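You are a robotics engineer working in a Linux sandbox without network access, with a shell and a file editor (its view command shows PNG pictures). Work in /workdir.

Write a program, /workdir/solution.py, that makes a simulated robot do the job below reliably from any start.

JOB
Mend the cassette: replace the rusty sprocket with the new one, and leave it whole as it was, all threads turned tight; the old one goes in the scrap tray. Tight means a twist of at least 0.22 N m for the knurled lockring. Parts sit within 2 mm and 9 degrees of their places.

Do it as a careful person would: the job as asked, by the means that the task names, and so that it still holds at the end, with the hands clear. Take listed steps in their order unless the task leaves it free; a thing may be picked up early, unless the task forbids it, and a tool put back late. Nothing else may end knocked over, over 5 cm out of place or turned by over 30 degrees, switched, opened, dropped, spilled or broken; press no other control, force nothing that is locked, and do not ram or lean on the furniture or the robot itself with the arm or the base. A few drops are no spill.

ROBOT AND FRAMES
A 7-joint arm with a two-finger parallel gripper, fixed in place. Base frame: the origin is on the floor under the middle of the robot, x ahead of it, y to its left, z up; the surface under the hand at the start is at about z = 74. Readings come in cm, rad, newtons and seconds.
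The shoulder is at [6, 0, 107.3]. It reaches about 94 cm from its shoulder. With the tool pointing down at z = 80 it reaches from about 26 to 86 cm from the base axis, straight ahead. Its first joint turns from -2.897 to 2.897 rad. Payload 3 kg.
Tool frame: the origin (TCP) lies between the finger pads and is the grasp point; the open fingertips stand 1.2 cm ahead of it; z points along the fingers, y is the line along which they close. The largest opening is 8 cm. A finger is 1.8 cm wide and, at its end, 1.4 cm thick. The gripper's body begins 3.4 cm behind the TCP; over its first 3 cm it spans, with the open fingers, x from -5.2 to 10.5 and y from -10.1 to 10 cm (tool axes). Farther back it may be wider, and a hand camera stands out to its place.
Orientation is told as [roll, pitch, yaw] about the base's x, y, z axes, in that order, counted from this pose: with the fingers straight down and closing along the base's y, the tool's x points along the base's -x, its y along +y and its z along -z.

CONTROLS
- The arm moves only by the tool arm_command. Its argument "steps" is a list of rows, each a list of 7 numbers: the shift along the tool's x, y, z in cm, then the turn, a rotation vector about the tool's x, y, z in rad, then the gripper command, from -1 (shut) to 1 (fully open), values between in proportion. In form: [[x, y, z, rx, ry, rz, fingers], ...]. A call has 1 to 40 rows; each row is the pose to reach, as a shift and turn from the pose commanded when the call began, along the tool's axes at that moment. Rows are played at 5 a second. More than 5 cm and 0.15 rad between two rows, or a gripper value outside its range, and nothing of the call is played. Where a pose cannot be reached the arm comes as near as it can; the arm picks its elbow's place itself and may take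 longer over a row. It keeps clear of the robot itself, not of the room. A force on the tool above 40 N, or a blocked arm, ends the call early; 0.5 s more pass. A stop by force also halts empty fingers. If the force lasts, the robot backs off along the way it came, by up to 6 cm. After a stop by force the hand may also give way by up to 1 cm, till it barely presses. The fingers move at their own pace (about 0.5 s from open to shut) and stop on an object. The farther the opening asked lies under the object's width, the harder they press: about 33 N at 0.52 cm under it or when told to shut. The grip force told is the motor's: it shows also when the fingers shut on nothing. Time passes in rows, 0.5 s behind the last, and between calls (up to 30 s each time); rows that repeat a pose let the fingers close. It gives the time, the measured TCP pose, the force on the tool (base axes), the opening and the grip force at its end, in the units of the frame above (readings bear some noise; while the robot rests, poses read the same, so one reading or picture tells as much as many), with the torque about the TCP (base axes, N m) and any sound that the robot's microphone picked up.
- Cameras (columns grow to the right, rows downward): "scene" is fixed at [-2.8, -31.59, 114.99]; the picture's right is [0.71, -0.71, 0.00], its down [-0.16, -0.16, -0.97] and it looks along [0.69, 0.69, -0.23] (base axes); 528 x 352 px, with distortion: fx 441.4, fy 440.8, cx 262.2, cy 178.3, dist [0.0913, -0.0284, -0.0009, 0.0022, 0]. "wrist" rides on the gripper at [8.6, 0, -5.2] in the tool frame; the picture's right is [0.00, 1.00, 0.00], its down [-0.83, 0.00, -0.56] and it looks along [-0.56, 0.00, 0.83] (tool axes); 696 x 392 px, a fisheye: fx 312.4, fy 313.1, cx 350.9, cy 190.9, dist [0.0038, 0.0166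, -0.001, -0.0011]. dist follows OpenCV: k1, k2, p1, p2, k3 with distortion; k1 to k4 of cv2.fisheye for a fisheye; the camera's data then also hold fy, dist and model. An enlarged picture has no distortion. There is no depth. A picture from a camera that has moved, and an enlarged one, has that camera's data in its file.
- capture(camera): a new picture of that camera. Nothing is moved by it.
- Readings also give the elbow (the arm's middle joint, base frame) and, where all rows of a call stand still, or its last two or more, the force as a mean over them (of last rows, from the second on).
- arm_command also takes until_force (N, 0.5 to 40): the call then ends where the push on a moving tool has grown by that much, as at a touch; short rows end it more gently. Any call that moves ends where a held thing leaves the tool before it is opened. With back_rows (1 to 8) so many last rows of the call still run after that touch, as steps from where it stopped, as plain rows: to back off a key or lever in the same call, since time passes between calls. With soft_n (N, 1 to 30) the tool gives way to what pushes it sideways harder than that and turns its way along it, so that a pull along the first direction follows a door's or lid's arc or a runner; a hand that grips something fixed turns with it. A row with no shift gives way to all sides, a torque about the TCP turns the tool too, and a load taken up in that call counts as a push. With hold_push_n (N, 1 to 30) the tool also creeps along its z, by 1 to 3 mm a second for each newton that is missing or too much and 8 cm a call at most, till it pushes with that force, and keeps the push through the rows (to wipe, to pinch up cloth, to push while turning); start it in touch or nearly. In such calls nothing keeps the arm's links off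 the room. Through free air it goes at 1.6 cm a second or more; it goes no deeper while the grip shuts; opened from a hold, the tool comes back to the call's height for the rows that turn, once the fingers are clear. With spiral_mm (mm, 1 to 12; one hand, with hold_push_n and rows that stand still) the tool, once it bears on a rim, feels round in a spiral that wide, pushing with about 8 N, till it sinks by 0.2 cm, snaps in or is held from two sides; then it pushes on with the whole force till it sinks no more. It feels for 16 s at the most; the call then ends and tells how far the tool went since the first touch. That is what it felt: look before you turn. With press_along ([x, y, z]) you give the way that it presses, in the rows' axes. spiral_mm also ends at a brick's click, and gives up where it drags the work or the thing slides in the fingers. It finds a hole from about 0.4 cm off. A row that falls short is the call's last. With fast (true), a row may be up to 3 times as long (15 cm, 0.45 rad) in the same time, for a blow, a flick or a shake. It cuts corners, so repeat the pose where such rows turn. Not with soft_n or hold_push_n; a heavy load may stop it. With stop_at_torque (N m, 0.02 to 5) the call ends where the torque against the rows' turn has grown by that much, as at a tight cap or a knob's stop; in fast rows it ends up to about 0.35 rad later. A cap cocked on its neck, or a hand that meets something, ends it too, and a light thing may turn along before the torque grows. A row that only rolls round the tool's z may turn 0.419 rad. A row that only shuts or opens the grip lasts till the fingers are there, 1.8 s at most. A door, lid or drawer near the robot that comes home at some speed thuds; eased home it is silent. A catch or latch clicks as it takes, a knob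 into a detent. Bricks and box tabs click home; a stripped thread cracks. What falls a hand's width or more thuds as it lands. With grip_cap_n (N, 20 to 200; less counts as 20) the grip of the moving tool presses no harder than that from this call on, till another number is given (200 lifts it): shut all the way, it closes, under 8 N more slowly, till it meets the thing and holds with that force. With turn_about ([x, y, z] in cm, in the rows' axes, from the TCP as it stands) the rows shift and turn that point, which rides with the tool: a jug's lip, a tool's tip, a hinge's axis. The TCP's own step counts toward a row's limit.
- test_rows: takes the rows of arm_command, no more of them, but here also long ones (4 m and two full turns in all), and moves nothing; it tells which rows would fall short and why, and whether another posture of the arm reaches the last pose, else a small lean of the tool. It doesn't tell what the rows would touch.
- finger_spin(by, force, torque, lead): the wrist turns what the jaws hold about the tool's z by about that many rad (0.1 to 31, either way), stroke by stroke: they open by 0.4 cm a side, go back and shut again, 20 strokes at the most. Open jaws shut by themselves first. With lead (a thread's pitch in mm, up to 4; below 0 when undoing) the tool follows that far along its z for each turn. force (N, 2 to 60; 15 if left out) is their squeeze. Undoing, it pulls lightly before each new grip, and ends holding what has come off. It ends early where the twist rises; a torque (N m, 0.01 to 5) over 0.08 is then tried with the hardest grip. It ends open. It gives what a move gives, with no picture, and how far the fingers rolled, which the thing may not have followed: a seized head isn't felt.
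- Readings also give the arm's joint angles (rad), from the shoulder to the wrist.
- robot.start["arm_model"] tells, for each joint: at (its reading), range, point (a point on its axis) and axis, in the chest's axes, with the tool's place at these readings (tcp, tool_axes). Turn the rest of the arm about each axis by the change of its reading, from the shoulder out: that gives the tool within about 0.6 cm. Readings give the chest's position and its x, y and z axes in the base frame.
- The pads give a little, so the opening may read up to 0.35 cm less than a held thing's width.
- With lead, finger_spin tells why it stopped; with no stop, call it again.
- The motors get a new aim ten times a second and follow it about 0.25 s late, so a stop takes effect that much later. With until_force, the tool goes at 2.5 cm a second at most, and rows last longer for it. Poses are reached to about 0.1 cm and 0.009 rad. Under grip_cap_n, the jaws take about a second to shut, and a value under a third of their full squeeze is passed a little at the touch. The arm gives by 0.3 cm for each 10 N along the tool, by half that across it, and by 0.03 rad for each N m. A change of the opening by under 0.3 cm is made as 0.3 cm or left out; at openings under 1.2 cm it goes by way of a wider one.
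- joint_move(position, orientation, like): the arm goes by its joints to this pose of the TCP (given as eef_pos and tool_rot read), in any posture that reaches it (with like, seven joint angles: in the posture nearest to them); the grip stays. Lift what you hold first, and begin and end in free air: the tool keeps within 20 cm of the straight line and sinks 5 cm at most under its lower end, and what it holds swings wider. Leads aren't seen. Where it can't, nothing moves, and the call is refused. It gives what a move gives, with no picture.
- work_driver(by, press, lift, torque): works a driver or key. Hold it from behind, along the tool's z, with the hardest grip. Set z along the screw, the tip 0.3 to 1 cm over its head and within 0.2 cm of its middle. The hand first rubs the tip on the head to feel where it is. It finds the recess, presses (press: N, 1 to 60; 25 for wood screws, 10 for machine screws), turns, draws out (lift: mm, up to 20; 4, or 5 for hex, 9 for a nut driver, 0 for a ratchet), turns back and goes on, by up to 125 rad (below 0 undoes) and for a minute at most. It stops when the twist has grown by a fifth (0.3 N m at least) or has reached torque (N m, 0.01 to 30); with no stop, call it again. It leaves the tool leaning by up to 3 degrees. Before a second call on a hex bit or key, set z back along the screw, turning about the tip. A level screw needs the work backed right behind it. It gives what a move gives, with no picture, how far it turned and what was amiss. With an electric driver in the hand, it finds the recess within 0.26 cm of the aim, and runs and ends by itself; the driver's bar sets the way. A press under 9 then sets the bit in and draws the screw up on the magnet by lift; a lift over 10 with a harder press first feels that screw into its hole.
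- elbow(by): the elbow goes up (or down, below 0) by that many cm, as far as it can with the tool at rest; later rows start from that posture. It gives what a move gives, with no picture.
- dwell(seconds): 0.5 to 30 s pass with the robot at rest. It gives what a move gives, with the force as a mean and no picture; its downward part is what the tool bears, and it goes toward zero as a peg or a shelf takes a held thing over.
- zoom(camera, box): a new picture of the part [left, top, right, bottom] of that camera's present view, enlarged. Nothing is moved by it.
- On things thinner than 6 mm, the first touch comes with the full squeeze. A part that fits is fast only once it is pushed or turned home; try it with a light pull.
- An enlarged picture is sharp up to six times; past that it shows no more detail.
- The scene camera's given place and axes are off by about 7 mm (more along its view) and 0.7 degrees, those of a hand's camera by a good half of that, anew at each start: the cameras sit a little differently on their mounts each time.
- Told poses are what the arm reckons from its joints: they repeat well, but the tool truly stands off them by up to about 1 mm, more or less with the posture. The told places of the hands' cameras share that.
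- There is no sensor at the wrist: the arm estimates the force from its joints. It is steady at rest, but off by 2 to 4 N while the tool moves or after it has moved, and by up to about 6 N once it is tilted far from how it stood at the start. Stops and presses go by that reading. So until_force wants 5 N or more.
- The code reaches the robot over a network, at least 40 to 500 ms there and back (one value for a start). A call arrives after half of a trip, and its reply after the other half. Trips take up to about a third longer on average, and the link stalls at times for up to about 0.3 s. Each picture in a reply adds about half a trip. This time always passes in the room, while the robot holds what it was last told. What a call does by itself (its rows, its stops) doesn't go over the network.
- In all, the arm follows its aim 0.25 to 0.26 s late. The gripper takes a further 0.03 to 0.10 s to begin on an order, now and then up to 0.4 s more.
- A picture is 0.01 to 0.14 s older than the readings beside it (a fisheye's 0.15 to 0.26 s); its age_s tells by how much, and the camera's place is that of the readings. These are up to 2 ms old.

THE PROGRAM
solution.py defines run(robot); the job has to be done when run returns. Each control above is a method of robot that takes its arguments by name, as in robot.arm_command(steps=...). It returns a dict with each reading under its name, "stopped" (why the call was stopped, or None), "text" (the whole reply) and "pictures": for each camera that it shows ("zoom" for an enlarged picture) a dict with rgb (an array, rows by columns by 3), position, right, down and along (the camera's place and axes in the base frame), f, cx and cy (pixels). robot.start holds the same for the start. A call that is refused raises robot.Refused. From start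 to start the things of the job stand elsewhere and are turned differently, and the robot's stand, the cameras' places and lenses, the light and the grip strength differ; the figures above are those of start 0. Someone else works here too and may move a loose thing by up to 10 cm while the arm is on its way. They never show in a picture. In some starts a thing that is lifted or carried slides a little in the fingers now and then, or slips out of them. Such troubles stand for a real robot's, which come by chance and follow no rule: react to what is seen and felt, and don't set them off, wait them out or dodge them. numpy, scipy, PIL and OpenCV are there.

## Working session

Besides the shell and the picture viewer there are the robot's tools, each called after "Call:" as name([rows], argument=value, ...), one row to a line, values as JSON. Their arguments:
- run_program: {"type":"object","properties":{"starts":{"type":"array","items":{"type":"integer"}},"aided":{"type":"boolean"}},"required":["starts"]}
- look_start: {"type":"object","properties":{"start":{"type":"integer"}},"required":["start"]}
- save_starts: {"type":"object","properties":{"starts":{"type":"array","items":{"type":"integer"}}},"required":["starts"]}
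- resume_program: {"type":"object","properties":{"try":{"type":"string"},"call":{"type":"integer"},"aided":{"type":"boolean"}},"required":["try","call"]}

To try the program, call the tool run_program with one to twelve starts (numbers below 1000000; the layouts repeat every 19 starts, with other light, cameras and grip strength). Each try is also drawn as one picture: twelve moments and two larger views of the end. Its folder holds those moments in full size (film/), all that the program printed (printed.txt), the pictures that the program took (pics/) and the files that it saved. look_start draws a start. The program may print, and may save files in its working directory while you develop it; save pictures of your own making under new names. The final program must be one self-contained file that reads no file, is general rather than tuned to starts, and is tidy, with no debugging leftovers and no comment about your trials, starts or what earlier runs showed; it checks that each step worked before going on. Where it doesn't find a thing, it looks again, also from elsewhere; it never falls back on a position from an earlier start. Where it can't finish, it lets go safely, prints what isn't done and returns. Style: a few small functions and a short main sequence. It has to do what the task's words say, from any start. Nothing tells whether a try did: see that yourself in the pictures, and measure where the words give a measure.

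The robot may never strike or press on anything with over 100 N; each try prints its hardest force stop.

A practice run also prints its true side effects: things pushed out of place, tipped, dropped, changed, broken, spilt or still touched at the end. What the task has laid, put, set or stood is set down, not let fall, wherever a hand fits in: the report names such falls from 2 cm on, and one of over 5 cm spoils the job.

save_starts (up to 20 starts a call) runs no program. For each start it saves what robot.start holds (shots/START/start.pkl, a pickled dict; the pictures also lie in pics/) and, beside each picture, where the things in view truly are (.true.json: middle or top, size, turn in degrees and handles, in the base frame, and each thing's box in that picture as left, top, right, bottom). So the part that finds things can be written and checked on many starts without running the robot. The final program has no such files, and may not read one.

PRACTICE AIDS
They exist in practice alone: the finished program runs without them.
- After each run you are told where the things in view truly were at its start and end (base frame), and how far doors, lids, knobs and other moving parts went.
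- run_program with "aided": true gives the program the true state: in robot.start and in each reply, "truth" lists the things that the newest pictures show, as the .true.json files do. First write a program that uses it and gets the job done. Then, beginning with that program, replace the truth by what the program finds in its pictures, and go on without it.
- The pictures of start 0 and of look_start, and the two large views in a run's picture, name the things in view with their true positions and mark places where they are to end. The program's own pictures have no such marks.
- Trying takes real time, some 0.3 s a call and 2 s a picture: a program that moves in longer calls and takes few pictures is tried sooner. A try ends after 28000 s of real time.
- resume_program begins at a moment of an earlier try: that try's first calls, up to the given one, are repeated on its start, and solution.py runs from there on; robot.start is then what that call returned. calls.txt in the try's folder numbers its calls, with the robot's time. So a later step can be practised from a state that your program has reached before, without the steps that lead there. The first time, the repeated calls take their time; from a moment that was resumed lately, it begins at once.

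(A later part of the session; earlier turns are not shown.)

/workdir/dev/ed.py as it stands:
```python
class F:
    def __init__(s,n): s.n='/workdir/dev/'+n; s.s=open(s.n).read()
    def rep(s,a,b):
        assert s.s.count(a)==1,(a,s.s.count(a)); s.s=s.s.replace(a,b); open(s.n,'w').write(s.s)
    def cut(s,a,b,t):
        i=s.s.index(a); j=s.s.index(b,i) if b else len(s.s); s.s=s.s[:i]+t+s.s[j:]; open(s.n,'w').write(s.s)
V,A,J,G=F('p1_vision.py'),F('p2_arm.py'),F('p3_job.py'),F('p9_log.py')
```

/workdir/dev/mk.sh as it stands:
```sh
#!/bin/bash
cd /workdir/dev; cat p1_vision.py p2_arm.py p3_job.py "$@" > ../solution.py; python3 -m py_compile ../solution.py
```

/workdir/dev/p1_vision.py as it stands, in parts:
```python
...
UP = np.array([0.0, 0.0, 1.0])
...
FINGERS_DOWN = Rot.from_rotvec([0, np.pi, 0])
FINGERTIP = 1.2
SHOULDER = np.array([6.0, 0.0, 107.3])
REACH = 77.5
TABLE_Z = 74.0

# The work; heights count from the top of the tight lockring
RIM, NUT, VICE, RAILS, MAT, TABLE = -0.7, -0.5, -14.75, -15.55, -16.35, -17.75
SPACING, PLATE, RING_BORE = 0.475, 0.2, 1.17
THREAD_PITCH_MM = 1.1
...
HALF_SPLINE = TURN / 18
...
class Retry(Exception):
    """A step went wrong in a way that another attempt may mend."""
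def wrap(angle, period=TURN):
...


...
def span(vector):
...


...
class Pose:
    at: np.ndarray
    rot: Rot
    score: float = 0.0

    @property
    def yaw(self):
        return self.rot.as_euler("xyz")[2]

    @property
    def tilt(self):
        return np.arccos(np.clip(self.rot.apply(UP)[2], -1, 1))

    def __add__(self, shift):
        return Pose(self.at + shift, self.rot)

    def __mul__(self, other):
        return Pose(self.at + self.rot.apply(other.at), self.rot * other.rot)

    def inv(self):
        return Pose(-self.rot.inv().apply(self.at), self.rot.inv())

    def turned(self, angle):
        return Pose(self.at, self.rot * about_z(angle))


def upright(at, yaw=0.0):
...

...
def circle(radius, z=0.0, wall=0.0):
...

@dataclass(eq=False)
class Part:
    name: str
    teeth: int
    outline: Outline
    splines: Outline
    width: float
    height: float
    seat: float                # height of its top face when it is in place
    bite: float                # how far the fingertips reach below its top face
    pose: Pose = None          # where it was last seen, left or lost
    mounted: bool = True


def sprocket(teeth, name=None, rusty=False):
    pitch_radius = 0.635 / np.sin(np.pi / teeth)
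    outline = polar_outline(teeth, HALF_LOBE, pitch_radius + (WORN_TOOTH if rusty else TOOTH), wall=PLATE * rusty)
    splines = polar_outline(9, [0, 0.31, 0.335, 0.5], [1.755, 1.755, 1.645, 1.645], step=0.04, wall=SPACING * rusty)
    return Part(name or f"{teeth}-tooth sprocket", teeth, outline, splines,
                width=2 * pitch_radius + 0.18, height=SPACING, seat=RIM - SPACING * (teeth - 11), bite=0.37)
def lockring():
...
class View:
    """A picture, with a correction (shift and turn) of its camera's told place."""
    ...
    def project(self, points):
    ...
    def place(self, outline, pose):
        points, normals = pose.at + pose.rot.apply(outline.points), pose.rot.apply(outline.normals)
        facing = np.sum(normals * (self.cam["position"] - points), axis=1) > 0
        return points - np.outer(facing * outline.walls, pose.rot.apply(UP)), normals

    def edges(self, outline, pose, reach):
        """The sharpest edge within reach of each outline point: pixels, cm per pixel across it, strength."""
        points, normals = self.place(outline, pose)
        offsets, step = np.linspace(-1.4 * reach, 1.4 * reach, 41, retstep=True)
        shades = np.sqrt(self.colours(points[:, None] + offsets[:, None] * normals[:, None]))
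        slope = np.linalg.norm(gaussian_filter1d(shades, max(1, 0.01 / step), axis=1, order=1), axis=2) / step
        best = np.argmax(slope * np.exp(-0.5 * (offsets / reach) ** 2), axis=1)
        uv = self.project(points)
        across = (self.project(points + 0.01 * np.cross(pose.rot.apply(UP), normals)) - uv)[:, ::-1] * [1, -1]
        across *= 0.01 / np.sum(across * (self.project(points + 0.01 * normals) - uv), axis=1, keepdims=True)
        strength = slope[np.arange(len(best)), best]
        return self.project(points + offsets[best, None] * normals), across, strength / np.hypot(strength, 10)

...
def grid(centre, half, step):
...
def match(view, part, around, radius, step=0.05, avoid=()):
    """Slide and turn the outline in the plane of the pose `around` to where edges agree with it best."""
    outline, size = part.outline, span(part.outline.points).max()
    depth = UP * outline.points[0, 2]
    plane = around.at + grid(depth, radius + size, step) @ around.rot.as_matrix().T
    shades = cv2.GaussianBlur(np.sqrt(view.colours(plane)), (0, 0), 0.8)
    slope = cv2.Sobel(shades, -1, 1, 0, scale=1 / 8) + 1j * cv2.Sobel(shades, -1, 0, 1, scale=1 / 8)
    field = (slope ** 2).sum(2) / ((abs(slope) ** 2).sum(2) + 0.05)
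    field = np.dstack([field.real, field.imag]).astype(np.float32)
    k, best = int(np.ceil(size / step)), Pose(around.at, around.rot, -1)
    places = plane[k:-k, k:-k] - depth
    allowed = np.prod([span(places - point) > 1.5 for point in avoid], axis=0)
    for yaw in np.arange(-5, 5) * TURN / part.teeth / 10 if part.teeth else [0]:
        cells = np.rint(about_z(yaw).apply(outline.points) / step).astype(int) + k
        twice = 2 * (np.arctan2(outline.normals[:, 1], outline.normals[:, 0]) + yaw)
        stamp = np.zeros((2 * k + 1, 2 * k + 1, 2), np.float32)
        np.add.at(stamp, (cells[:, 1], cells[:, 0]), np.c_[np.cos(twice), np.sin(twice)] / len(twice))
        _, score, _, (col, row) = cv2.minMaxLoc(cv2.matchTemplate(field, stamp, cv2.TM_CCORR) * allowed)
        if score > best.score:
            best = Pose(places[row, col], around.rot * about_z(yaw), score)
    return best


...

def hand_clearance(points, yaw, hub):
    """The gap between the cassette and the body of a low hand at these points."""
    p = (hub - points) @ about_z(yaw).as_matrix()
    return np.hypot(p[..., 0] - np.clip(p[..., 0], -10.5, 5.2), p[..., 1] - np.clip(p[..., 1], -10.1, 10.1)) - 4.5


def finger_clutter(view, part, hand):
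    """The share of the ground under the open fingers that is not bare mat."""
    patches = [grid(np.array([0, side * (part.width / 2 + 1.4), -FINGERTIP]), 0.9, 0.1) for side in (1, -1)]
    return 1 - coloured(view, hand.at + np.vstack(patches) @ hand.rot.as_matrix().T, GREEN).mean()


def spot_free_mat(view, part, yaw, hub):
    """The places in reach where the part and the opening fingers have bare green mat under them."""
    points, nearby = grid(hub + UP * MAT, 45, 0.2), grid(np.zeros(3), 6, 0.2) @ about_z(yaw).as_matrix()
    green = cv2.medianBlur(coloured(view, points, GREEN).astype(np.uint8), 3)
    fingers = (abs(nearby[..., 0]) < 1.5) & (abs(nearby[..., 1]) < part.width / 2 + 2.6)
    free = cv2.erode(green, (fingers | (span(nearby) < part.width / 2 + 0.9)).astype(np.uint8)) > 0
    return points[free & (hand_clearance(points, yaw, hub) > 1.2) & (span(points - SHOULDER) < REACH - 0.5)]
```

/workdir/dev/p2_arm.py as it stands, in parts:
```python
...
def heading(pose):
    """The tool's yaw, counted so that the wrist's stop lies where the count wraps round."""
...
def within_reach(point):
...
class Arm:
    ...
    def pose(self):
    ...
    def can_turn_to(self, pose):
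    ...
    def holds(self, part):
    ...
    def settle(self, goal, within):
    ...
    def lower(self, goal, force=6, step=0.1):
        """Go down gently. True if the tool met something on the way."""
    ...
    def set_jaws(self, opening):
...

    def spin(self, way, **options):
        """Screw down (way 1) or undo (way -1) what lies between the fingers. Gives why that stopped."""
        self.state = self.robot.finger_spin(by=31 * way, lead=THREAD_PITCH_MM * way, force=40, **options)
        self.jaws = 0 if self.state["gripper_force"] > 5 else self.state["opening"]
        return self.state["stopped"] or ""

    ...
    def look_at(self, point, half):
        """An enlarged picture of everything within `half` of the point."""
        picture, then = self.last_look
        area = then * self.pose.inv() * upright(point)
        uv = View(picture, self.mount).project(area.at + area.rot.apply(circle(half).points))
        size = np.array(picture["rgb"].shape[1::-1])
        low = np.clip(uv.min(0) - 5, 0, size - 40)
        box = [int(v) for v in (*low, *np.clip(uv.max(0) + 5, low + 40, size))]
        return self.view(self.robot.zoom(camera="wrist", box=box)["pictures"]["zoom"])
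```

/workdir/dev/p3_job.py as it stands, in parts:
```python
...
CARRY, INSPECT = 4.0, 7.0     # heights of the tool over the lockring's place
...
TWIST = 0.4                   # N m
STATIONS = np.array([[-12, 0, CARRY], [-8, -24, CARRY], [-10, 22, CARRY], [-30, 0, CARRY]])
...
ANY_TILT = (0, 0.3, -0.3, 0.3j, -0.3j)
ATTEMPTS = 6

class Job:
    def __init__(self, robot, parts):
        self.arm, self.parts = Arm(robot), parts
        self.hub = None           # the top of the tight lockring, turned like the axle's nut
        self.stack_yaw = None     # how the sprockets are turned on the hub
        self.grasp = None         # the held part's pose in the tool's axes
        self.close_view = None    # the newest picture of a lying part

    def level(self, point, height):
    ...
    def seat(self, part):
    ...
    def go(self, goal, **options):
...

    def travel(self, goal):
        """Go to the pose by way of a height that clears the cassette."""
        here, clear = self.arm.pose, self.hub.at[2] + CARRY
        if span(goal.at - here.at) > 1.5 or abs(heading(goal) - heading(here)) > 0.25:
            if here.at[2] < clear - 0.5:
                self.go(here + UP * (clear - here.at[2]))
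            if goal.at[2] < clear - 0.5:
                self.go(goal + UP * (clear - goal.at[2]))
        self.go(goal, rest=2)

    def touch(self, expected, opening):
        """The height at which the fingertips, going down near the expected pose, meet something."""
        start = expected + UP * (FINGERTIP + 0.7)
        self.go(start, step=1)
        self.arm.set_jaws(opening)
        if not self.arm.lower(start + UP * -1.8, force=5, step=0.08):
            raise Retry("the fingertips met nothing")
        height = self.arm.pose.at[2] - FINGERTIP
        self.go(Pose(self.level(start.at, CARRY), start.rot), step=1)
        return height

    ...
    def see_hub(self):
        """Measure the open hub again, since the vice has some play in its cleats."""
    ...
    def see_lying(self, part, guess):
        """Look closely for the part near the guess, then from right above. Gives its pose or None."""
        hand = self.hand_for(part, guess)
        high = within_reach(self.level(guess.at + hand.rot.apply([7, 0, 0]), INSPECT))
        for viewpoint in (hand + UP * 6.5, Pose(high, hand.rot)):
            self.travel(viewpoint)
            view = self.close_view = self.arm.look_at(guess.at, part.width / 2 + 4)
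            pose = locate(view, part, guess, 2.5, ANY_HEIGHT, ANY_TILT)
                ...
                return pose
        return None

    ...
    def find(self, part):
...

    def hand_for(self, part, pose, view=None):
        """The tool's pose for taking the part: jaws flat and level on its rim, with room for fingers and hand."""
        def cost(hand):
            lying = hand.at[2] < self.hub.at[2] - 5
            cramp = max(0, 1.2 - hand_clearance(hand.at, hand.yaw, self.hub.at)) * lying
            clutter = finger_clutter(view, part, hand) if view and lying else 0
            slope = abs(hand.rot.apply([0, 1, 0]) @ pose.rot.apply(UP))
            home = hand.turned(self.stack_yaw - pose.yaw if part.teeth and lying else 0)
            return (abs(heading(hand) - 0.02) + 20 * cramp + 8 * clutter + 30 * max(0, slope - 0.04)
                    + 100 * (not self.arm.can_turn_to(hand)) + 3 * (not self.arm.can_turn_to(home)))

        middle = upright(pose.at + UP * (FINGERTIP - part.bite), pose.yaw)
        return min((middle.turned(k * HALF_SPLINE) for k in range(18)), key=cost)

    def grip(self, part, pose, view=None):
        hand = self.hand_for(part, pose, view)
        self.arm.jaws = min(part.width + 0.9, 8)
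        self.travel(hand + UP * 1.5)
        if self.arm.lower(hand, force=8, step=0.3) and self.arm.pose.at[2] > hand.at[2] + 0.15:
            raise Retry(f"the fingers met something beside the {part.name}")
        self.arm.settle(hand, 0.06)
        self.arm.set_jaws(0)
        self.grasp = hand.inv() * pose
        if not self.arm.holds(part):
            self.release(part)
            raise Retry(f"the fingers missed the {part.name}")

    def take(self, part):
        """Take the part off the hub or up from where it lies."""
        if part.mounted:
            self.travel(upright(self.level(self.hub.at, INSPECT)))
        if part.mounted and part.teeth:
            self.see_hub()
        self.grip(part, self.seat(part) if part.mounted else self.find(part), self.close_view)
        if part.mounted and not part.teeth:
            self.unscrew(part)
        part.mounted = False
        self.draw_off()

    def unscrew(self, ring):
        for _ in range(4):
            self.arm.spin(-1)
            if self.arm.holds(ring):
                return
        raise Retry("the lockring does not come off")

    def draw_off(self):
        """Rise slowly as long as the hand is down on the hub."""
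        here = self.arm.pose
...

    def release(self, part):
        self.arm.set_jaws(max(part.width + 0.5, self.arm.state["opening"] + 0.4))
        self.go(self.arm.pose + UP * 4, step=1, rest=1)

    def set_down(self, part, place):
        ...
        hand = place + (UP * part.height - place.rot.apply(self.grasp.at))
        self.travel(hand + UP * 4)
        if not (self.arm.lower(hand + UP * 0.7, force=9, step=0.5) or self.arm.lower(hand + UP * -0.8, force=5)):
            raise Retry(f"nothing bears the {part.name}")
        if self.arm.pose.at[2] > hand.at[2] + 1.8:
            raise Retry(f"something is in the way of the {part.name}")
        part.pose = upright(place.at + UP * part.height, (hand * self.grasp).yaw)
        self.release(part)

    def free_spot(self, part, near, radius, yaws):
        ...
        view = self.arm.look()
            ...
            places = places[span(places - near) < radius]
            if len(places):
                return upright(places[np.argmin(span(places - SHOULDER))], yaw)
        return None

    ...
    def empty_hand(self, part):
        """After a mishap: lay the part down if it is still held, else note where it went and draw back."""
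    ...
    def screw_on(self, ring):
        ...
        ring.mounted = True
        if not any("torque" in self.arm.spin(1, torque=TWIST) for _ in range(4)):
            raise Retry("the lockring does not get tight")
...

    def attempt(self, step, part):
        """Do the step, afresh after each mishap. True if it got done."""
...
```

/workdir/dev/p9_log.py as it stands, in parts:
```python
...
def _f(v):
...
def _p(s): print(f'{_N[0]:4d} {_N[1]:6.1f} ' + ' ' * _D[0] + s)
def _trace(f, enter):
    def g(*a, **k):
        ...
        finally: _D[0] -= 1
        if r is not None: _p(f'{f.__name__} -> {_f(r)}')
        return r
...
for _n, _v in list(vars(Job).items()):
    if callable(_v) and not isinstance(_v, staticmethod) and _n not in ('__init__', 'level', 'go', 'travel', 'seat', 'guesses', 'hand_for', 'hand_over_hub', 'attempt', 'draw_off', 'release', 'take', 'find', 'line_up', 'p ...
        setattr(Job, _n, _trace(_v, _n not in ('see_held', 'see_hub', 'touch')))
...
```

Call:
run_program(starts=[26,29,21], aided=true)

```text
start 26: the program ran to its end; ended at 726 s after 305 calls; force stops 0; side effects: none; picture: runs/016_start26/film.png
truly, at the start (base frame, cm): new sprocket middle [70.6, 24.4, 76.4], turned -90.0 degrees; fifteen tooth sprocket middle [64.6, 41.4, 88.9], turned -90.0 degrees; fourteen tooth sprocket middle [64.6, 41.4, 89.4], turned -90.0 degrees; thirteen tooth sprocket middle [64.6, 41.4, 89.8], turned -90.0 degrees; twelve tooth sprocket middle [64.6, 41.4, 90.3], turned -90.0 degrees; eleven tooth sprocket middle [64.6, 41.4, 90.8], turned -90.0 degrees; knurled lockring middle [64.6, 41.4, 91.2], turned -90.0 degrees; rusty sprocket middle [64.6, 41.4, 88.4], turned -90.0 degrees; scrap tray top [57.6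, 17.4, 75.8], turned 90.0 degrees
truly, at the end (base frame, cm): new sprocket middle [64.6, 41.4, 88.4], turned -90.0 degrees; fifteen tooth sprocket middle [64.6, 41.4, 88.9], turned -90.0 degrees; fourteen tooth sprocket middle [64.6, 41.4, 89.4], turned -90.0 degrees; thirteen tooth sprocket middle [64.6, 41.4, 89.8], turned -90.0 degrees; twelve tooth sprocket middle [64.6, 41.4, 90.3], turned -90.0 degrees; eleven tooth sprocket middle [64.6, 41.4, 90.8], turned -90.0 degrees; knurled lockring middle [64.6, 41.4, 91.2], turned 79.0 degrees; rusty sprocket middle [57.6, 17.4, 76.0], turned -99.0 degrees; scrap tray top [57.6, 17.4, 75.8], turned 90.0 degrees; scrap tray middle [57.6, 17.4, 76.8], turned -90.0 degrees; rear hub in its axle vice middle [64.6, 41.4, 83.7], turned -90.0 degrees; cassette work board middle [64.6, 41.4, 75.1], turned -90.0 degrees; cassette leaflet middle [91.7, 40.0, 87.3], turned -90.0 degrees
 [305, 724.1]

start 29: the program ran to its end; ended at 269 s after 122 calls; force stops 5, the hardest at 86 N; side effects: none; picture: runs/016_start29/film.png
truly, at the start (base frame, cm): new sprocket middle [80.6, 14.4, 76.4], turned -90.0 degrees; fifteen tooth sprocket middle [74.6, 31.4, 88.9], turned -90.0 degrees; fourteen tooth sprocket middle [74.6, 31.4, 89.4], turned -90.0 degrees; thirteen tooth sprocket middle [74.6, 31.4, 89.8], turned -90.0 degrees; twelve tooth sprocket middle [74.6, 31.4, 90.3], turned -90.0 degrees; eleven tooth sprocket middle [74.6, 31.4, 90.8], turned -90.0 degrees; knurled lockring middle [74.6, 31.4, 91.2], turned -90.0 degrees; rusty sprocket middle [74.6, 31.4, 88.4], turned -90.0 degrees; scrap tray top [67.6, 7.4, 75.8], turned 90.0 degrees
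truly, at the end (base frame, cm): new sprocket middle [80.6, 14.4, 76.4], turned -90.0 degrees; fifteen tooth sprocket middle [74.6, 31.4, 88.9], turned -90.0 degrees; fourteen tooth sprocket middle [74.6, 31.4, 89.4], turned -90.0 degrees; thirteen tooth sprocket middle [65.3, 32.2, 75.9], turned -99.0 degrees; twelve tooth sprocket middle [61.9, 32.4, 75.6], turned -99.0 degrees; eleven tooth sprocket middle [61.8, 25.1, 75.6], turned -100.0 degrees; knurled lockring middle [61.4, 18.1, 76.0], turned 90.0 degrees; rusty sprocket middle [74.6, 31.4, 88.4], turned -90.0 degrees; scrap tray top [67.6, 7.4, 75.8], turned 90.0 degrees; rear hub in its axle vice middle [74.6, 31.4, 83.7], turned -90.0 degrees; cassette work board middle [74.6, 31.4, 75.1], turned -90.0 degrees; scrap tray middle [67.6, 7.4, 76.8], turned -90.0 degrees; cassette leaflet middle [102.0, 27.4, 87.3], turned -91.0 degrees
lay_aside, 13-tooth sprocket: stopped in row 4: the held thing left the tool; the commanded pose is now the measured one
lay_aside, 13-tooth sprocket: stopped in row 6: the force on the tool passed its limit at 86 N (the readings are from after the stop); the commanded p
lay_aside, 13-tooth sprocket: stopped in row 3: the force on the tool passed its limit at 69 N (the readings are from after the stop); the commanded p
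lay_aside, 13-tooth sprocket: stopped in row 2: the force on the tool passed  [122, 268.9]

start 21: the program ran to its end; ended at 654 s after 311 calls; force stops 0; side effects: none; picture: runs/016_start21/film.png
truly, at the start (base frame, cm): new sprocket middle [75.6, 4.4, 76.4], turned -90.0 degrees; fifteen tooth sprocket middle [69.6, 21.4, 88.9], turned -90.0 degrees; fourteen tooth sprocket middle [69.6, 21.4, 89.4], turned -90.0 degrees; thirteen tooth sprocket middle [69.6, 21.4, 89.8], turned -90.0 degrees; twelve tooth sprocket middle [69.6, 21.4, 90.3], turned -90.0 degrees; eleven tooth sprocket middle [69.6, 21.4, 90.8], turned -90.0 degrees; knurled lockring middle [69.6, 21.4, 91.2], turned -90.0 degrees; rusty sprocket middle [69.6, 21.4, 88.4], turned -90.0 degrees; scrap tray top [62.6, -2.6, 75.8], turned 90.0 degrees
truly, at the end (base frame, cm): new sprocket middle [69.7, 21.5, 88.4], turned -90.0 degrees; fifteen tooth sprocket middle [69.7, 21.4, 88.9], turned -90.0 degrees; fourteen tooth sprocket middle [69.7, 21.4, 89.4], turned -90.0 degrees; thirteen tooth sprocket middle [69.7, 21.5, 89.8], turned -90.0 degrees; twelve tooth sprocket middle [69.7, 21.4, 90.3], turned -90.0 degrees; eleven tooth sprocket middle [69.6, 21.5, 90.8], turned -91.0 degrees; knurled lockring middle [69.7, 21.4, 91.2], turned 76.0 degrees; rusty sprocket middle [62.6, -2.7, 76.0], turned -100.0 degrees; scrap tray top [62.6, -2.6, 75.8], turned 90.0 degrees; scrap tray middle [62.6, -2.6, 76.8], turned -90.0 degrees; rear hub in its axle vice middle [69.7, 21.4, 83.7], turned -90.0 degrees; cassette work board middle [69.6, 21.4, 75.1], turned -90.0 degrees; cassette leaflet middle [96.7, 20.0, 87.3], turned -90.0 degrees
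 [311, 653.2]
```

```bash
cd /workdir/dev; awk '/lay_aside 13/{f=1} f' ../runs/016_start29/log.txt | sed 's/-tooth sprocket/T/; s/the force on the tool //; s/(the readings are from after the stop)//' | cut -c1-210 | head -50
```

```text
  82  209.2 lay_aside 13T
  83  210.9     . 5  [61.92, 32.33, 95.66] [-0.004, 0.0, 0.0] F[-0.1, -0.3, -0.4] Tz0.36 op5.63 g0.0 
  84  212.9     . 7  [74.62, 31.43, 98.75] [-0.002, 0.0, 0.0] F[-0.1, 0.0, 0.5] Tz0.29 op5.63 g0.0 
  85  212.9      # twelve tooth sprocket ([62.0, 32.5, 75.6], -100.0, 0)
  85  212.9  see_hub -> <[74.6, 31.42, 91.75] y-0.2 t0.0 s0.78>
  85  212.9  grip 13T <[74.6, 31.42, 90.1] y-89.7 t0.0 s0.00> .
  86  215.0      . 5  [74.64, 31.48, 92.44] [0.007, -0.005, 0.182] F[0.5, 0.4, 1.3] Tz0.21 op6.43 g0.0 
  87  216.8      . 6 {'until_force': 8} [74.6, 31.41, 90.96] [-0.003, 0.0, 0.181] F[0.0, 1.0, 1.7] Tz0.24 op6.43 g0.1 
  88  218.6      . 2  [74.6, 31.41, 90.96] [-0.003, 0.0, 0.181] F[0.0, 0.9, 1.7] Tz0.24 op5.32 g33.7 
  89  221.6     . 12 {'until_force': 25} [74.59, 31.41, 93.73] [-0.003, 0.0, 0.181] F[1.3, 0.5, -0.5] Tz0.13 op5.32 g33.9 
  89  221.6  park 13T
  89  221.6   free_spot 13T [62.597, 31.424, 95.75] 20 (0, 1.571)
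  90  222.6       . 1  [74.58, 31.37, 95.76] [-0.003, 0.002, 0.181] F[-0.1, -0.8, 1.3] Tz0.12 op5.32 g34.0 
  91  223.9       . 6  [63.27, 31.41, 95.74] [-0.002, -0.007, 0.009] F[0.6, 0.8, 0.2] Tz0.23 op0.0 g23.9 heard: thud | stopped in row 4: the held thing left the tool
  91  223.9    !! Retry in free_spot: stopped in row 4: the held thing left the tool; the commanded pose is now the measured one
lay_aside, 13T: stopped in row 4: the held thing left the tool; the commanded pose is now the measured one
  91  223.9 empty_hand 13T
  92  225.3     . 2  [63.26, 31.4, 95.72] [-0.002, -0.007, 0.009] F[0.1, -0.5, 0.9] Tz0.29 op6.03 g0.1 
  93  227.1     . 6  [63.24, 31.38, 99.75] [-0.002, -0.007, 0.009] F[-0.4, -0.6, 0.7] Tz0.17 op6.03 g0.0 
  93  227.1 lay_aside 13T
  93  227.1  see_lying 13T <[63.27, 31.41, 75.88] y-99.5 t0.0 s0.00>
  94  229.3      . 8  [63.28, 31.49, 83.17] [0.0, 0.002, 0.011] F[0.6, 0.0, 0.6] Tz0.1 op6.03 g0.0 
  95  229.3      # thirteen tooth sprocket ([65.3, 32.2, 75.9], -99.0, 8)
  95  229.3   locate -> <[62.3, 32.42, 74.73] y-90.5 t11.7 s0.46>
  96  237.8      . 5  [63.22, 31.44, 95.75] [0.0, 0.002, 0.011] F[1.1, -0.6, 0.1] Tz0.06 op6.03 g0.1 
  97  239.4      . 5  [70.32, 31.51, 98.77] [0.0, 0.002, 0.011] F[-0.1, -0.2, 0.9] Tz0.2 op6.03 g0.1 
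  98  239.4   locate -> <[65.42, 32.14, 76.1] y-99.3 t8.4 s0.91>
  98  239.4  see_lying -> <[65.42, 32.14, 76.1] y-99.3 t8.4 s0.91>
  98  239.4  grip 13T <[65.42, 32.14, 76.1] y-99.3 t8.4 s0.91> .
  99  240.9      . 2  [65.4, 32.13, 95.8] [0.002, -0.002, 0.01] F[1.5, 0.9, 0.9] Tz0.02 op6.43 g0.0 
 100  242.6      . 8  [65.49, 32.19, 83.14] [0.0, -0.007, 0.009] F[1.1, 0.7, 1.0] Tz0.07 op6.43 g0.1 stops so far: 1, the hardest at 86 N | stopped in row 6: passed its limit at 86 N 
 100  242.6   !! Retry in grip: stopped in row 6: passed its limit at 86 N ; the commanded pose is now the measured one
lay_aside, 13T: stopped in row 6: passed its limit at 86 N ; the commanded pose is now the measured one
 100  242.6 empty_hand 13T
 101  243.7     . 2  [65.52, 32.17, 83.18] [-0.003, 0.002, 0.009] F[0.7, 1.0, 1.4] Tz0.08 op6.83 g0.1 stops so far: 1, the hardest at 86 N
 102  245.5     . 6  [65.48, 32.14, 87.16] [-0.003, 0.002, 0.009] F[0.9, -0.1, 0.3] Tz0.19 op6.83 g0.0 stops so far: 1, the hardest at 86 N
 102  245.5 lay_aside 13T
 102  245.5  see_lying 13T <[65.42, 32.14, 76.1] y-99.3 t8.4 s0.91>
 103  246.9      . 4  [65.42, 32.11, 83.46] [0.0, -0.004, 0.01] F[0.6, 0.4, 0.9] Tz0.28 op6.83 g0.2 stops so far: 1, the hardest at 86 N
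 104  246.9   locate -> <[65.42, 32.14, 76.13] y-99.4 t8.5 s0.92>
 104  246.9  see_lying -> <[65.42, 32.14, 76.13] y-99.4 t8.5 s0.92>
 104  246.9  grip 13T <[65.42, 32.14, 76.13] y-99.4 t8.5 s0.92> .
 105  248.4      . 4  [65.87, 32.29, 82.89] [0.003, -0.061, -0.002] F[-1.4, 0.1, 3.5] Tz0.22 op6.43 g0.1 stops so far: 2, the hardest at 86 N | stopped in row 3: passed its limit at 69 N 
 105  248.4   !! Retry in grip: stopped in row 3: passed its limit at 69 N ; the commanded pose is now the measured one
lay_aside, 13T: stopped in row 3: passed its limit at 69 N ; the commanded pose is now the measured one
 105  248.4 empty_hand 13T
 106  249.4     . 2  [65.87, 32.32, 82.93] [0.007, -0.052, -0.004] F[-1.2, 0.3, 5.1] Tz0.23 op6.83 g0.1 stops so far: 2, the hardest at 86 N
 107  251.2     . 6  [65.86, 32.3, 86.84] [0.007, -0.047, -0.002] F[0.8, 0.2, -0.4] Tz0.09 op6.83 g0.0 stops so far: 2, the hardest at 86 N
 107  251.2 lay_aside 13T
 107  251.2  see_lying 13T <[65.42, 32.14, 76.13] y-99.4 t8.5 s0.92>
```

View /workdir/runs/016_start29/film.png

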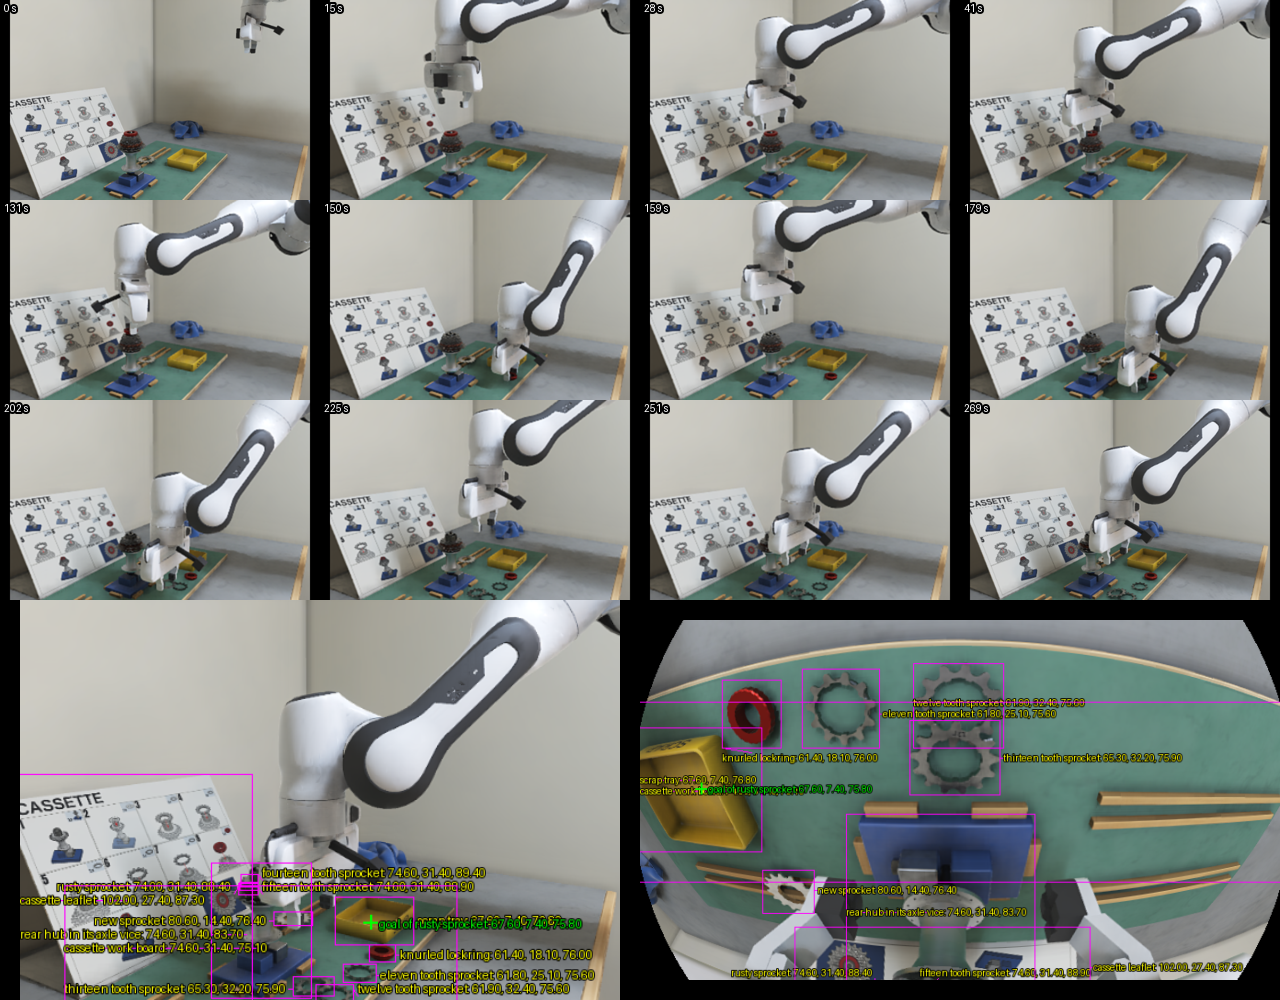

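```bash
cd /workdir/dev; for r in 016_start26 016_start21; do echo == $r; grep -E "slide_on|screw_on|scrap |see_held ->|see_lying ->|touch ->|in_tray ->|hold_push|finger_spin|match ->|heard" ../runs/$r/log.txt | sed "s/-tooth sprocket/T/; s/{'by.*} //; s/F\[.*g[0-9.]* //" | cut -c1-130 | awk '{$2=""; print}' ; grep "see_hub ->" ../runs/$r/log.txt | grep -o "s0\.[0-9]*" | tr '\n' ' '; done
```

```text
== 016_start26
2  # scrap tray ([57.6, 17.4, 76.8], -90.0, 0)
22  touch -> 91.77
28  . finger_spin [64.57, 41.4, 92.71] [-0.003, 0.002, -2.096] fingers rolled: -16.755 | strokes: 6
29  . finger_spin [64.54, 41.51, 93.24] [-0.004, 0.003, -1.925] fingers rolled: -3.316 | strokes: 2 | stopped: it has
44  see_lying -> <[64.59, 41.4, 91.06] y-89.7 t0.2 s0.73>
129  scrap rusty sprocket
141  see_held -> <[0.04, -0.0, -0.83] y-97.2 t0.3 s0.00>
149  in_tray -> True
149  slide_on new sprocket
151  match -> <[69.62, 24.83, 77.49] y-89.7 t0.0 s0.64>
151  match -> <[70.42, 24.34, 76.69] y-89.7 t0.0 s0.71>
151  match -> <[71.33, 23.74, 75.9] y-89.7 t0.0 s0.68>
151  match -> <[72.73, 22.85, 74.5] y-89.7 t0.0 s0.47>
154  see_lying -> <[70.57, 24.41, 76.7] y-90.0 t0.1 s0.93>
163  see_held -> <[0.06, 0.04, -0.84] y-140.0 t0.2 s0.00>
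165  see_held -> <[0.05, 0.0, -0.83] y-140.0 t0.2 s0.00>
175  touch -> 88.67
175  slide_on 15T
178  see_lying -> <[59.36, 28.7, 75.9] y-8.9 t0.2 s0.80>
185  see_held -> <[0.06, -0.0, -0.89] y-59.8 t0.5 s0.00>
187  see_held -> <[0.03, -0.01, -0.87] y-59.8 t0.6 s0.00>
194  touch -> 89.14
194  slide_on 14T
197  see_lying -> <[52.33, 58.33, 75.86] y-99.0 t0.1 s0.99>
204  see_held -> <[0.04, 0.02, -0.77] y-100.1 t0.2 s0.00>
206  see_held -> <[0.04, 0.01, -0.79] y-100.1 t0.1 s0.00>
215  touch -> 89.63
215  slide_on 13T
218  see_lying -> <[52.19, 50.16, 75.88] y-99.8 t0.1 s0.98>
229  see_held -> <[0.06, -0.01, -0.78] y-100.4 t0.3 s0.00>
231  see_held -> <[0.04, 0.03, -0.79] y-100.3 t0.3 s0.00>
241  touch -> 90.08
241  slide_on 12T
244  see_lying -> <[52.0, 42.43, 75.88] y-99.9 t0.2 s0.97>
251  see_held -> <[0.02, -0.0, -0.84] y-100.1 t0.6 s0.00>
253  see_held -> <[0.07, -0.01, -0.81] y-100.1 t0.5 s0.00>
259  touch -> 90.54
259  slide_on 11T
262  see_lying -> <[51.73, 35.02, 75.88] y-100.1 t0.2 s0.90>
273  see_held -> <[-0.07, 0.0, -0.87] y-99.6 t0.6 s0.00>
275  see_held -> <[-0.07, 0.01, -0.86] y-99.5 t0.7 s0.00>
282  touch -> 91.02
282  screw_on lockring
285  see_lying -> <[51.42, 28.03, 76.59] y0.0 t0.6 s0.81>
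292  see_held -> <[0.03, -0.02, -0.64] y-0.0 t0.6 s0.00>
294  see_held -> <[0.03, -0.01, -0.59] y-0.0 t0.5 s0.00>
297  . finger_spin [64.55, 41.45, 92.4] [0.014, 0.003, -1.239] fingers rolled: 16.93 | strokes: 6
298  . finger_spin [64.52, 41.41, 92.37] [0.0, -0.009, 0.342] fingers rolled: 2.129 | strokes: 3 | stopped: the twist a
302  touch -> 91.76
302  scrap rusty sprocket
305  in_tray -> True
s0.59 s0.78 s0.80 s0.79 s0.78 s0.77 s0.67 s0.76 s0.73 s0.74 s0.74 s0.79 s0.56 == 016_start21
2  # scrap tray ([62.6, -2.6, 76.8], -90.0, 0)
22  touch -> 91.77
29  . finger_spin [69.53, 21.55, 93.1] [-0.002, 0.009, -2.255] fingers rolled: -16.581 | strokes: 6
30  . finger_spin [69.45, 21.48, 93.73] [-0.003, 0.009, -2.252] fingers rolled: -3.142 | strokes: 2 | stopped: it has
44  see_lying -> <[69.57, 21.5, 91.16] y-89.4 t0.3 s0.75>
134  scrap rusty sprocket
147  see_held -> <[0.03, 0.01, -0.74] y-98.8 t0.5 s0.00>
155  in_tray -> True
155  slide_on new sprocket
157  match -> <[74.7, 4.96, 77.49] y-89.4 t0.0 s0.74>
157  match -> <[75.6, 4.37, 76.69] y-89.4 t0.0 s0.80>
157  match -> <[76.41, 3.88, 75.9] y-89.4 t0.0 s0.78>
157  match -> <[77.92, 2.9, 74.5] y-89.4 t0.0 s0.47>
160  see_lying -> <[75.57, 4.54, 76.77] y-89.8 t0.2 s0.97>
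169  see_held -> <[-0.03, -0.02, -0.79] y-140.0 t0.6 s0.00>
171  see_held -> <[-0.03, -0.01, -0.77] y-140.0 t0.5 s0.00>
177  . 16 {'hold_push_n': 5} [69.56, 21.56, 90.69] [0.007, 0.007, 0.881]
183  touch -> 88.76
183  slide_on 15T
186  see_lying -> <[64.02, 10.19, 75.94] y-10.3 t0.3 s0.85>
194  see_held -> <[-0.05, 0.04, -0.87] y-59.9 t0.4 s0.00>
196  see_held -> <[-0.04, 0.0, -0.84] y-59.9 t0.4 s0.00>
202  touch -> 89.2
202  slide_on 14T
205  see_lying -> <[57.37, 37.48, 75.95] y-99.9 t0.2 s0.99>
212  see_held -> <[0.02, 0.03, -0.83] y-99.9 t0.3 s0.00>
214  see_held -> <[0.02, 0.01, -0.81] y-99.8 t0.3 s0.00>
220  touch -> 89.65
220  slide_on 13T
223  see_lying -> <[57.19, 29.46, 75.93] y-100.3 t0.2 s0.98>
230  see_held -> <[-0.01, 0.01, -0.82] y-99.8 t0.2 s0.00>
232  see_held -> <[-0.01, 0.02, -0.81] y-99.7 t0.3 s0.00>
242  touch -> 90.13
242  slide_on 12T
245  see_lying -> <[56.89, 21.84, 75.92] y-100.2 t0.3 s0.97>
252  see_held -> <[0.0, 0.01, -0.84] y-99.8 t0.6 s0.00>
254  see_held -> <[0.01, 0.03, -0.83] y-99.8 t0.5 s0.00>
264  touch -> 90.6
264  slide_on 11T
267  see_lying -> <[56.72, 14.52, 75.92] y-100.4 t0.3 s0.92>
276  see_held -> <[0.0, 0.02, -0.79] y-99.7 t0.8 s0.00>
278  see_held -> <[0.0, 0.03, -0.77] y-99.6 t0.8 s0.00>
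284  touch -> 91.08
284  screw_on lockring
287  see_lying -> <[56.31, 7.7, 76.62] y-0.0 t0.3 s0.80>
295  see_held -> <[0.07, 0.02, -0.59] y0.0 t1.1 s0.00>
297  see_held -> <[0.03, 0.02, -0.55] y0.0 t0.9 s0.00>
303  . finger_spin [69.59, 21.46, 92.36] [-0.017, 0.007, -1.572] fingers rolled: 17.279 | strokes: 7
304  . finger_spin [69.62, 21.52, 92.44] [0.012, 0.005, 0.731] fingers rolled: 1.501 | strokes: 3 | stopped: the twist
308  touch -> 91.79
308  scrap rusty sprocket
311  in_tray -> True
s0.64 s0.76 s0.77 s0.78 s0.77 s0.76 s0.68 s0.74 s0.71 s0.73 s0.72 s0.77 s0.64 
```

```bash
cd /workdir/dev; python3 - <<'E'
from ed import *
V.rep('''    @property
    def tilt(self):
        return np.arccos(np.clip(self.rot.apply(UP)[2], -1, 1))
''','''    @property
    def axis(self):
        return self.rot.apply(UP)

    @property
    def tilt(self):
        return np.arccos(np.clip(self.axis[2], -1, 1))
''')
V.rep('''    def turned(self, angle):''','''    def apply(self, points):
        return self.at + points @ self.rot.as_matrix().T

    def raised(self, distance):
        return self + self.axis * distance

    def turned(self, angle):''')
V.rep("return Pose(self.at + self.rot.apply(other.at), self.rot * other.rot)","return Pose(self.apply(other.at), self.rot * other.rot)")
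V.rep("points, normals = pose.at + pose.rot.apply(outline.points), pose.rot.apply(outline.normals)","points, normals = pose.apply(outline.points), pose.rot.apply(outline.normals)")
V.rep("np.outer(facing * outline.walls, pose.rot.apply(UP))","np.outer(facing * outline.walls, pose.axis)")
V.rep("np.cross(pose.rot.apply(UP), normals)","np.cross(pose.axis, normals)")
V.rep("around.at + grid(depth, radius + size, step) @ around.rot.as_matrix().T","around.apply(grid(depth, radius + size, step))")
V.rep("hand.at + np.vstack(patches) @ hand.rot.as_matrix().T","hand.apply(np.vstack(patches))")
V.cut('def hand_clearance','def finger_clutter','''def clearance(hand, hub):
    """The least gap between the hand's body, on its way in along its axis, and the hub or the mat."""
    points = hand.inv().apply(hub + HUB_SHAPE)
    gap = np.linalg.norm(points - np.clip(points, *HAND_BOX), axis=1).min()
    return min(gap, hand.apply(HAND_CORNERS)[:, 2].min() - hub[2] - MAT)


''')
V.rep("points[free & (hand_clearance(points, yaw, hub) > 1.2) & (span","points[free & (span")
V.rep('''TABLE_Z = 74.0
''','''TABLE_Z = 74.0
HAND_BOX = [-10.5, -10.1, 3.4], [5.2, 10.1, np.inf]
HAND_CORNERS = np.array([[-10.4, 0, 4], *product((-3.3, 3.3), (-10.1, 10.1), [3.4])])
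''')
V.rep('''

@dataclass(eq=False)''','''HUB_SHAPE = np.vstack([circle(radius, z).points[::8] for radius, z in
                       ((1, 0.2), (4.5, -4.2), (3, -6), (2, -8), (3, -10.5), (3.5, -12.5))])


@dataclass(eq=False)''')
A.rep('''        area = then * self.pose.inv() * upright(point)
        uv = View(picture, self.mount).project(area.at + area.rot.apply(circle(half).points))''','''        uv = View(picture, self.mount).project((then * self.pose.inv()).apply(point + circle(half).points))''')
A.cut('    def spin(','        self.jaws = 0 if','''    def spin(self, by, **options):
        """Screw down, or below 0 undo, what lies between the fingers. Gives why that stopped."""
        self.state = self.robot.finger_spin(by=by, lead=float(np.copysign(THREAD_PITCH_MM, by)), force=40, **options)
''')
J.cut('    def travel(','    def touch(','''    def travel(self, goal):
        """Draw back along the fingers to a height that clears the cassette, cross over and go in carefully."""
        here, clear = self.arm.pose, self.hub.at[2] + CARRY
        change = goal.inv() * here
        if span(change.at) > 0.5 or change.rot.magnitude() > 0.05:
            for end in (here, goal):
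                if end.at[2] < clear - 2.5:
                    self.go(end.raised((clear - end.at[2]) / end.axis[2]))
        if goal.at[2] < clear - 2.5:
            self.go(goal, step=0.5, rest=2, until_force=12)
        else:
            self.go(goal, rest=2)

''')
J.cut('    def hand_for(','    def take(','''    def hand_for(self, part, pose, view=None):
        """The tool's pose for taking the part by two flats of its rim, leaning where room is short; or None."""
        def cost(choice):
            lean, hand = choice
            lying = hand.at[2] < self.hub.at[2] - 5
            clutter = finger_clutter(view, part, hand) if view and lying else 0
            slope = abs(hand.rot.apply([0, 1, 0])[2])
            home = hand.turned(self.stack_yaw - pose.yaw if part.teeth and lying else 0)
            failures = sum(span(hand.at - f.at) < 1.5 and abs(wrap(hand.yaw - f.yaw)) < 0.2 for f in self.bad_grips)
            return (abs(heading(hand) - 0.02) + 12 * abs(lean) + 3 * hand.tilt + 8 * clutter + 5 * failures
                    + 30 * max(0, slope - 0.04) + 3 * (not self.arm.can_turn_to(home)))

        choices = [(lean, pose.turned(k * HALF_SPLINE) * part.grip(lean)) for k in range(18) for lean in LEANS]
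        choices = [(lean, hand) for lean, hand in choices if hand.tilt < 0.7 and self.arm.can_turn_to(hand)
                   and clearance(hand, self.hub.at) > 0.7]
        return min(choices, key=cost)[1] if choices else None

    def grip(self, part, pose):
        hand = self.hand_for(part, pose, self.close_view)
        if hand is None:
            raise Retry(f"the hand has no room at the {part.name}")
        self.bad_grips.append(hand)
        self.arm.jaws = part.width + 0.9
        self.travel(hand.raised(1.5))
        if not self.arm.lower(hand, force=8, step=0.3):
            self.arm.settle(hand, 0.06)
        if self.arm.pose.at[2] > hand.at[2] + 0.25:
            raise Retry(f"the fingers met something beside the {part.name}")
        self.arm.set_jaws(0)
        self.grasp = hand.inv() * pose
        if not self.arm.holds(part):
            self.release(part)
            raise Retry(f"the fingers missed the {part.name}")
        return self.bad_grips.pop()

''')
J.cut('    def take(','    def draw_off','''    def take(self, part):
        """Take the part off the hub or up from where it lies."""
        if part.mounted:
            self.travel(upright(self.level(self.hub.at, INSPECT)))
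        if part.mounted and part.teeth:
            self.see_hub()
        hand = self.grip(part, self.seat(part) if part.mounted else self.find(part))
        if not part.teeth and span(hand.at - self.hub.at) < 0.3:
            self.unscrew(part, hand.at)
        part.mounted = False
        self.draw_off()

    def unscrew(self, ring, grip_point):
        for _ in range(6):
            self.arm.spin(-10)
            if self.arm.holds(ring):
                return
            self.go(upright(grip_point, self.arm.pose.yaw))
        raise Retry("the lockring does not come off")

''')
J.rep("self.go(self.arm.pose + UP * 4, step=1, rest=1)","self.go(self.arm.pose.raised(3), step=1)")
J.rep("self.arm.spin(1, torque=TWIST)","self.arm.spin(30, torque=TWIST)")
J.cut('        hand = self.hand_for(part, guess)','            self.travel(viewpoint)','''        hand = self.hand_for(part, guess)
        above = upright(within_reach(self.level(guess.at + [7, 0, 0], INSPECT)))
        for viewpoint in (hand.raised(6.5), above) if hand else (above,):
''')
J.rep('''            if len(places):
                return upright(places[np.argmin(span(places - SHOULDER))], yaw)
''','''            for place in places[np.argsort(span(places - SHOULDER))]:
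                if clearance(upright(place + UP * FINGERTIP, yaw), self.hub.at) > 2:
                    return upright(place, yaw)
''')
J.rep('''        self.close_view = None ''','''        self.bad_grips = []       # tool poses at which a grip has failed
        self.close_view = None ''')
J.rep("ATTEMPTS = 6","LEANS = np.radians([0, 5, 10, 15, 20, 25, 30, -10, -20])\nATTEMPTS = 8")
J.rep('''        self.travel(hand + UP * 4)
        if not (self.arm.lower(hand + UP * 0.7, force=9, step=0.5) or self.arm.lower(hand + UP * -0.8, force=5)):
            raise Retry(f"nothing bears the {part.name}")
        if self.arm.pose.at[2] > hand.at[2] + 1.8:
            raise Retry(f"something is in the way of the {part.name}")
''','''        self.travel(hand.raised(0.7 + part.width / 2 * np.sin(self.grasp.tilt)))
        if not self.arm.lower(hand.raised(-0.8), force=5):
            raise Retry(f"nothing bears the {part.name}")
''')
E
grep -n "capture\|zoom" ../runs/016_start29/calls.txt | sed -n '14,40p' | cut -c1-100; grep "mount_from" ../runs/016_start29/log.txt | tail -1
```

```text
56:56 169.9 s capture
58:58 171.8 s capture
66:66 186.1 s zoom
75:75 197.8 s capture
77:77 199.2 s capture
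85:85 213.0 s zoom
95:95 229.5 s zoom
98:98 239.5 s zoom
104:104 247.0 s zoom
109:109 252.8 s zoom
114:114 258.5 s zoom
119:119 264.6 s zoom
  22   36.2  mount_from -> ([0.44012, 0.05305, 0.31559, -0.00022, 0.00084, 0.00292], [74.6, 31.406, 91.75], 0.012)
```

```bash
cd /workdir/dev; python3 - <<'E'
from ed import *
V.rep('''    mounted: bool = True
''','''    mounted: bool = True

    def grip(self, lean):
        """The tool's pose in the part's axes; a leaning fingertip's lower corner stays above the part's foot."""
        corner = FINGER_WIDTH / 2 * np.sin(lean)
        depth = min(self.bite, self.height - 0.05 - abs(corner))
        return Pose(np.array([corner, 0, -depth]), Rot.from_rotvec([0, -lean, 0])).raised(FINGERTIP)
''')
V.rep("FINGERTIP = 1.2\n","FINGERTIP, FINGER_WIDTH = 1.2, 1.8\n")
G.rep("('__init__', 'level',","('__init__', 'free_spot', 'level',")
G.rep("        if r is not None: _p(f'{f.__name__} -> {_f(r)}')","        if r is not None and f.__name__ != 'see_lying': _p(f'{f.__name__} -> {_f(r)}')")
E
cat > r2.py <<'E'


def setup(robot, mount, hub, lying):
    robot.start = {**robot.start, **robot.dwell(seconds=0.5), **robot.capture(camera="wrist"), "arm_model": {"range": [[-2.897, 2.897]] * 7}}
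    ring, stack = lockring(), [sprocket(teeth) for teeth in range(11, 16)]
    rusty, new = sprocket(16, "rusty sprocket", True), sprocket(16, "new sprocket")
    new.mounted = False
    job = Job(robot, [ring, *stack, rusty, new])
    job.arm.mount = np.array(mount); job.hub = upright(np.array(hub)); job.stack_yaw = -1.566
    for p, xy in zip(job.parts, lying):
        p.pose = upright(np.array([*xy, hub[2] + MAT + p.height]), -1.745 * (p.teeth > 0)); p.mounted = False
    return job


WORD = {0: 'lockring', 11: 'eleven', 12: 'twelve', 13: 'thirteen', 14: 'fourteen', 15: 'fifteen', 16: 'new'}
def truth(robot, job, part):
    t = [t for t in robot.capture(camera='scene')['truth'] if WORD[part.teeth] in t['name']]
    return t and ((np.array(t[0]['centre']) - job.hub.at).round(1).tolist(), t[0]['tilt'])


def drop(robot, job, part, at, vel, height=CARRY):
    at, vel = job.hub.at + [*at, height], np.array([*vel, 0.0])
    job.travel(upright(at - 3 * vel, 0.17))
    into = (job.arm.pose.rot * FINGERS_DOWN).inv()
    rows = [[*into.apply(vel * min(i, 4)), 0, 0, 0, -1 if i < 2 else 1] for i in range(1, 7)]
    job.arm.state = robot.arm_command(steps=rows); job.arm.set_jaws(0)
    t = truth(robot, job, part)
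    job.empty_hand(part); n = _N[0]
    ok = job.attempt(job.take, part)
    if ok:
        try: job.travel(upright(job.hub.at + STATIONS[0]))
        except Retry as e: ok = False; print(e)
    print('DROP', part.teeth, (at - job.hub.at).round(1).tolist(), vel[:2].tolist(), '->', t, ok, _N[0] - n, 'then', truth(robot, job, part))
    return ok
E
cat > r3.py <<'E'


def run(robot):
    job = setup(robot, [0.44012, 0.05305, 0.31559, -0.00022, 0.00084, 0.00292], [74.6, 31.406, 91.75], [(61.4, 18.1), (61.8, 25.1), (61.9, 32.4), (65.3, 32.2)])
    ring, s11, s12, s13 = job.parts[:4]
    print('first', job.attempt(job.take, s13))
    parts = [s13, s12, s11, job.parts[-1]]
    for at, vel, h in [((0, 0), (0, 0), 2), ((0.1, 0.1), (0, 0), 7), ((-8, 0), (-2.5, 0), 4), ((-7, -4), (0, 0), 4), ((-5, 12), (0, 0), 4), ((-6, 0), (-2.5, 0), 4), ((-6, 0), (2.5, 0), 6),
                       ((0, -9), (0, 0), 4), ((-4, 0), (-2.5, 0), 4), ((-0.8, 0), (0, 0), 4), ((-2, 0), (-2.5, 0), 4), ((-3, -2), (2, 1), 6), ((-7, -19), (0, 0), 4)]:
        if not drop(robot, job, parts[0], at, vel, h):
            parts.pop(0)
            if not parts or not job.attempt(job.take, parts[0]): break
E
./mk.sh r2.py r3.py p9_log.py
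```

```text
(no output)
```

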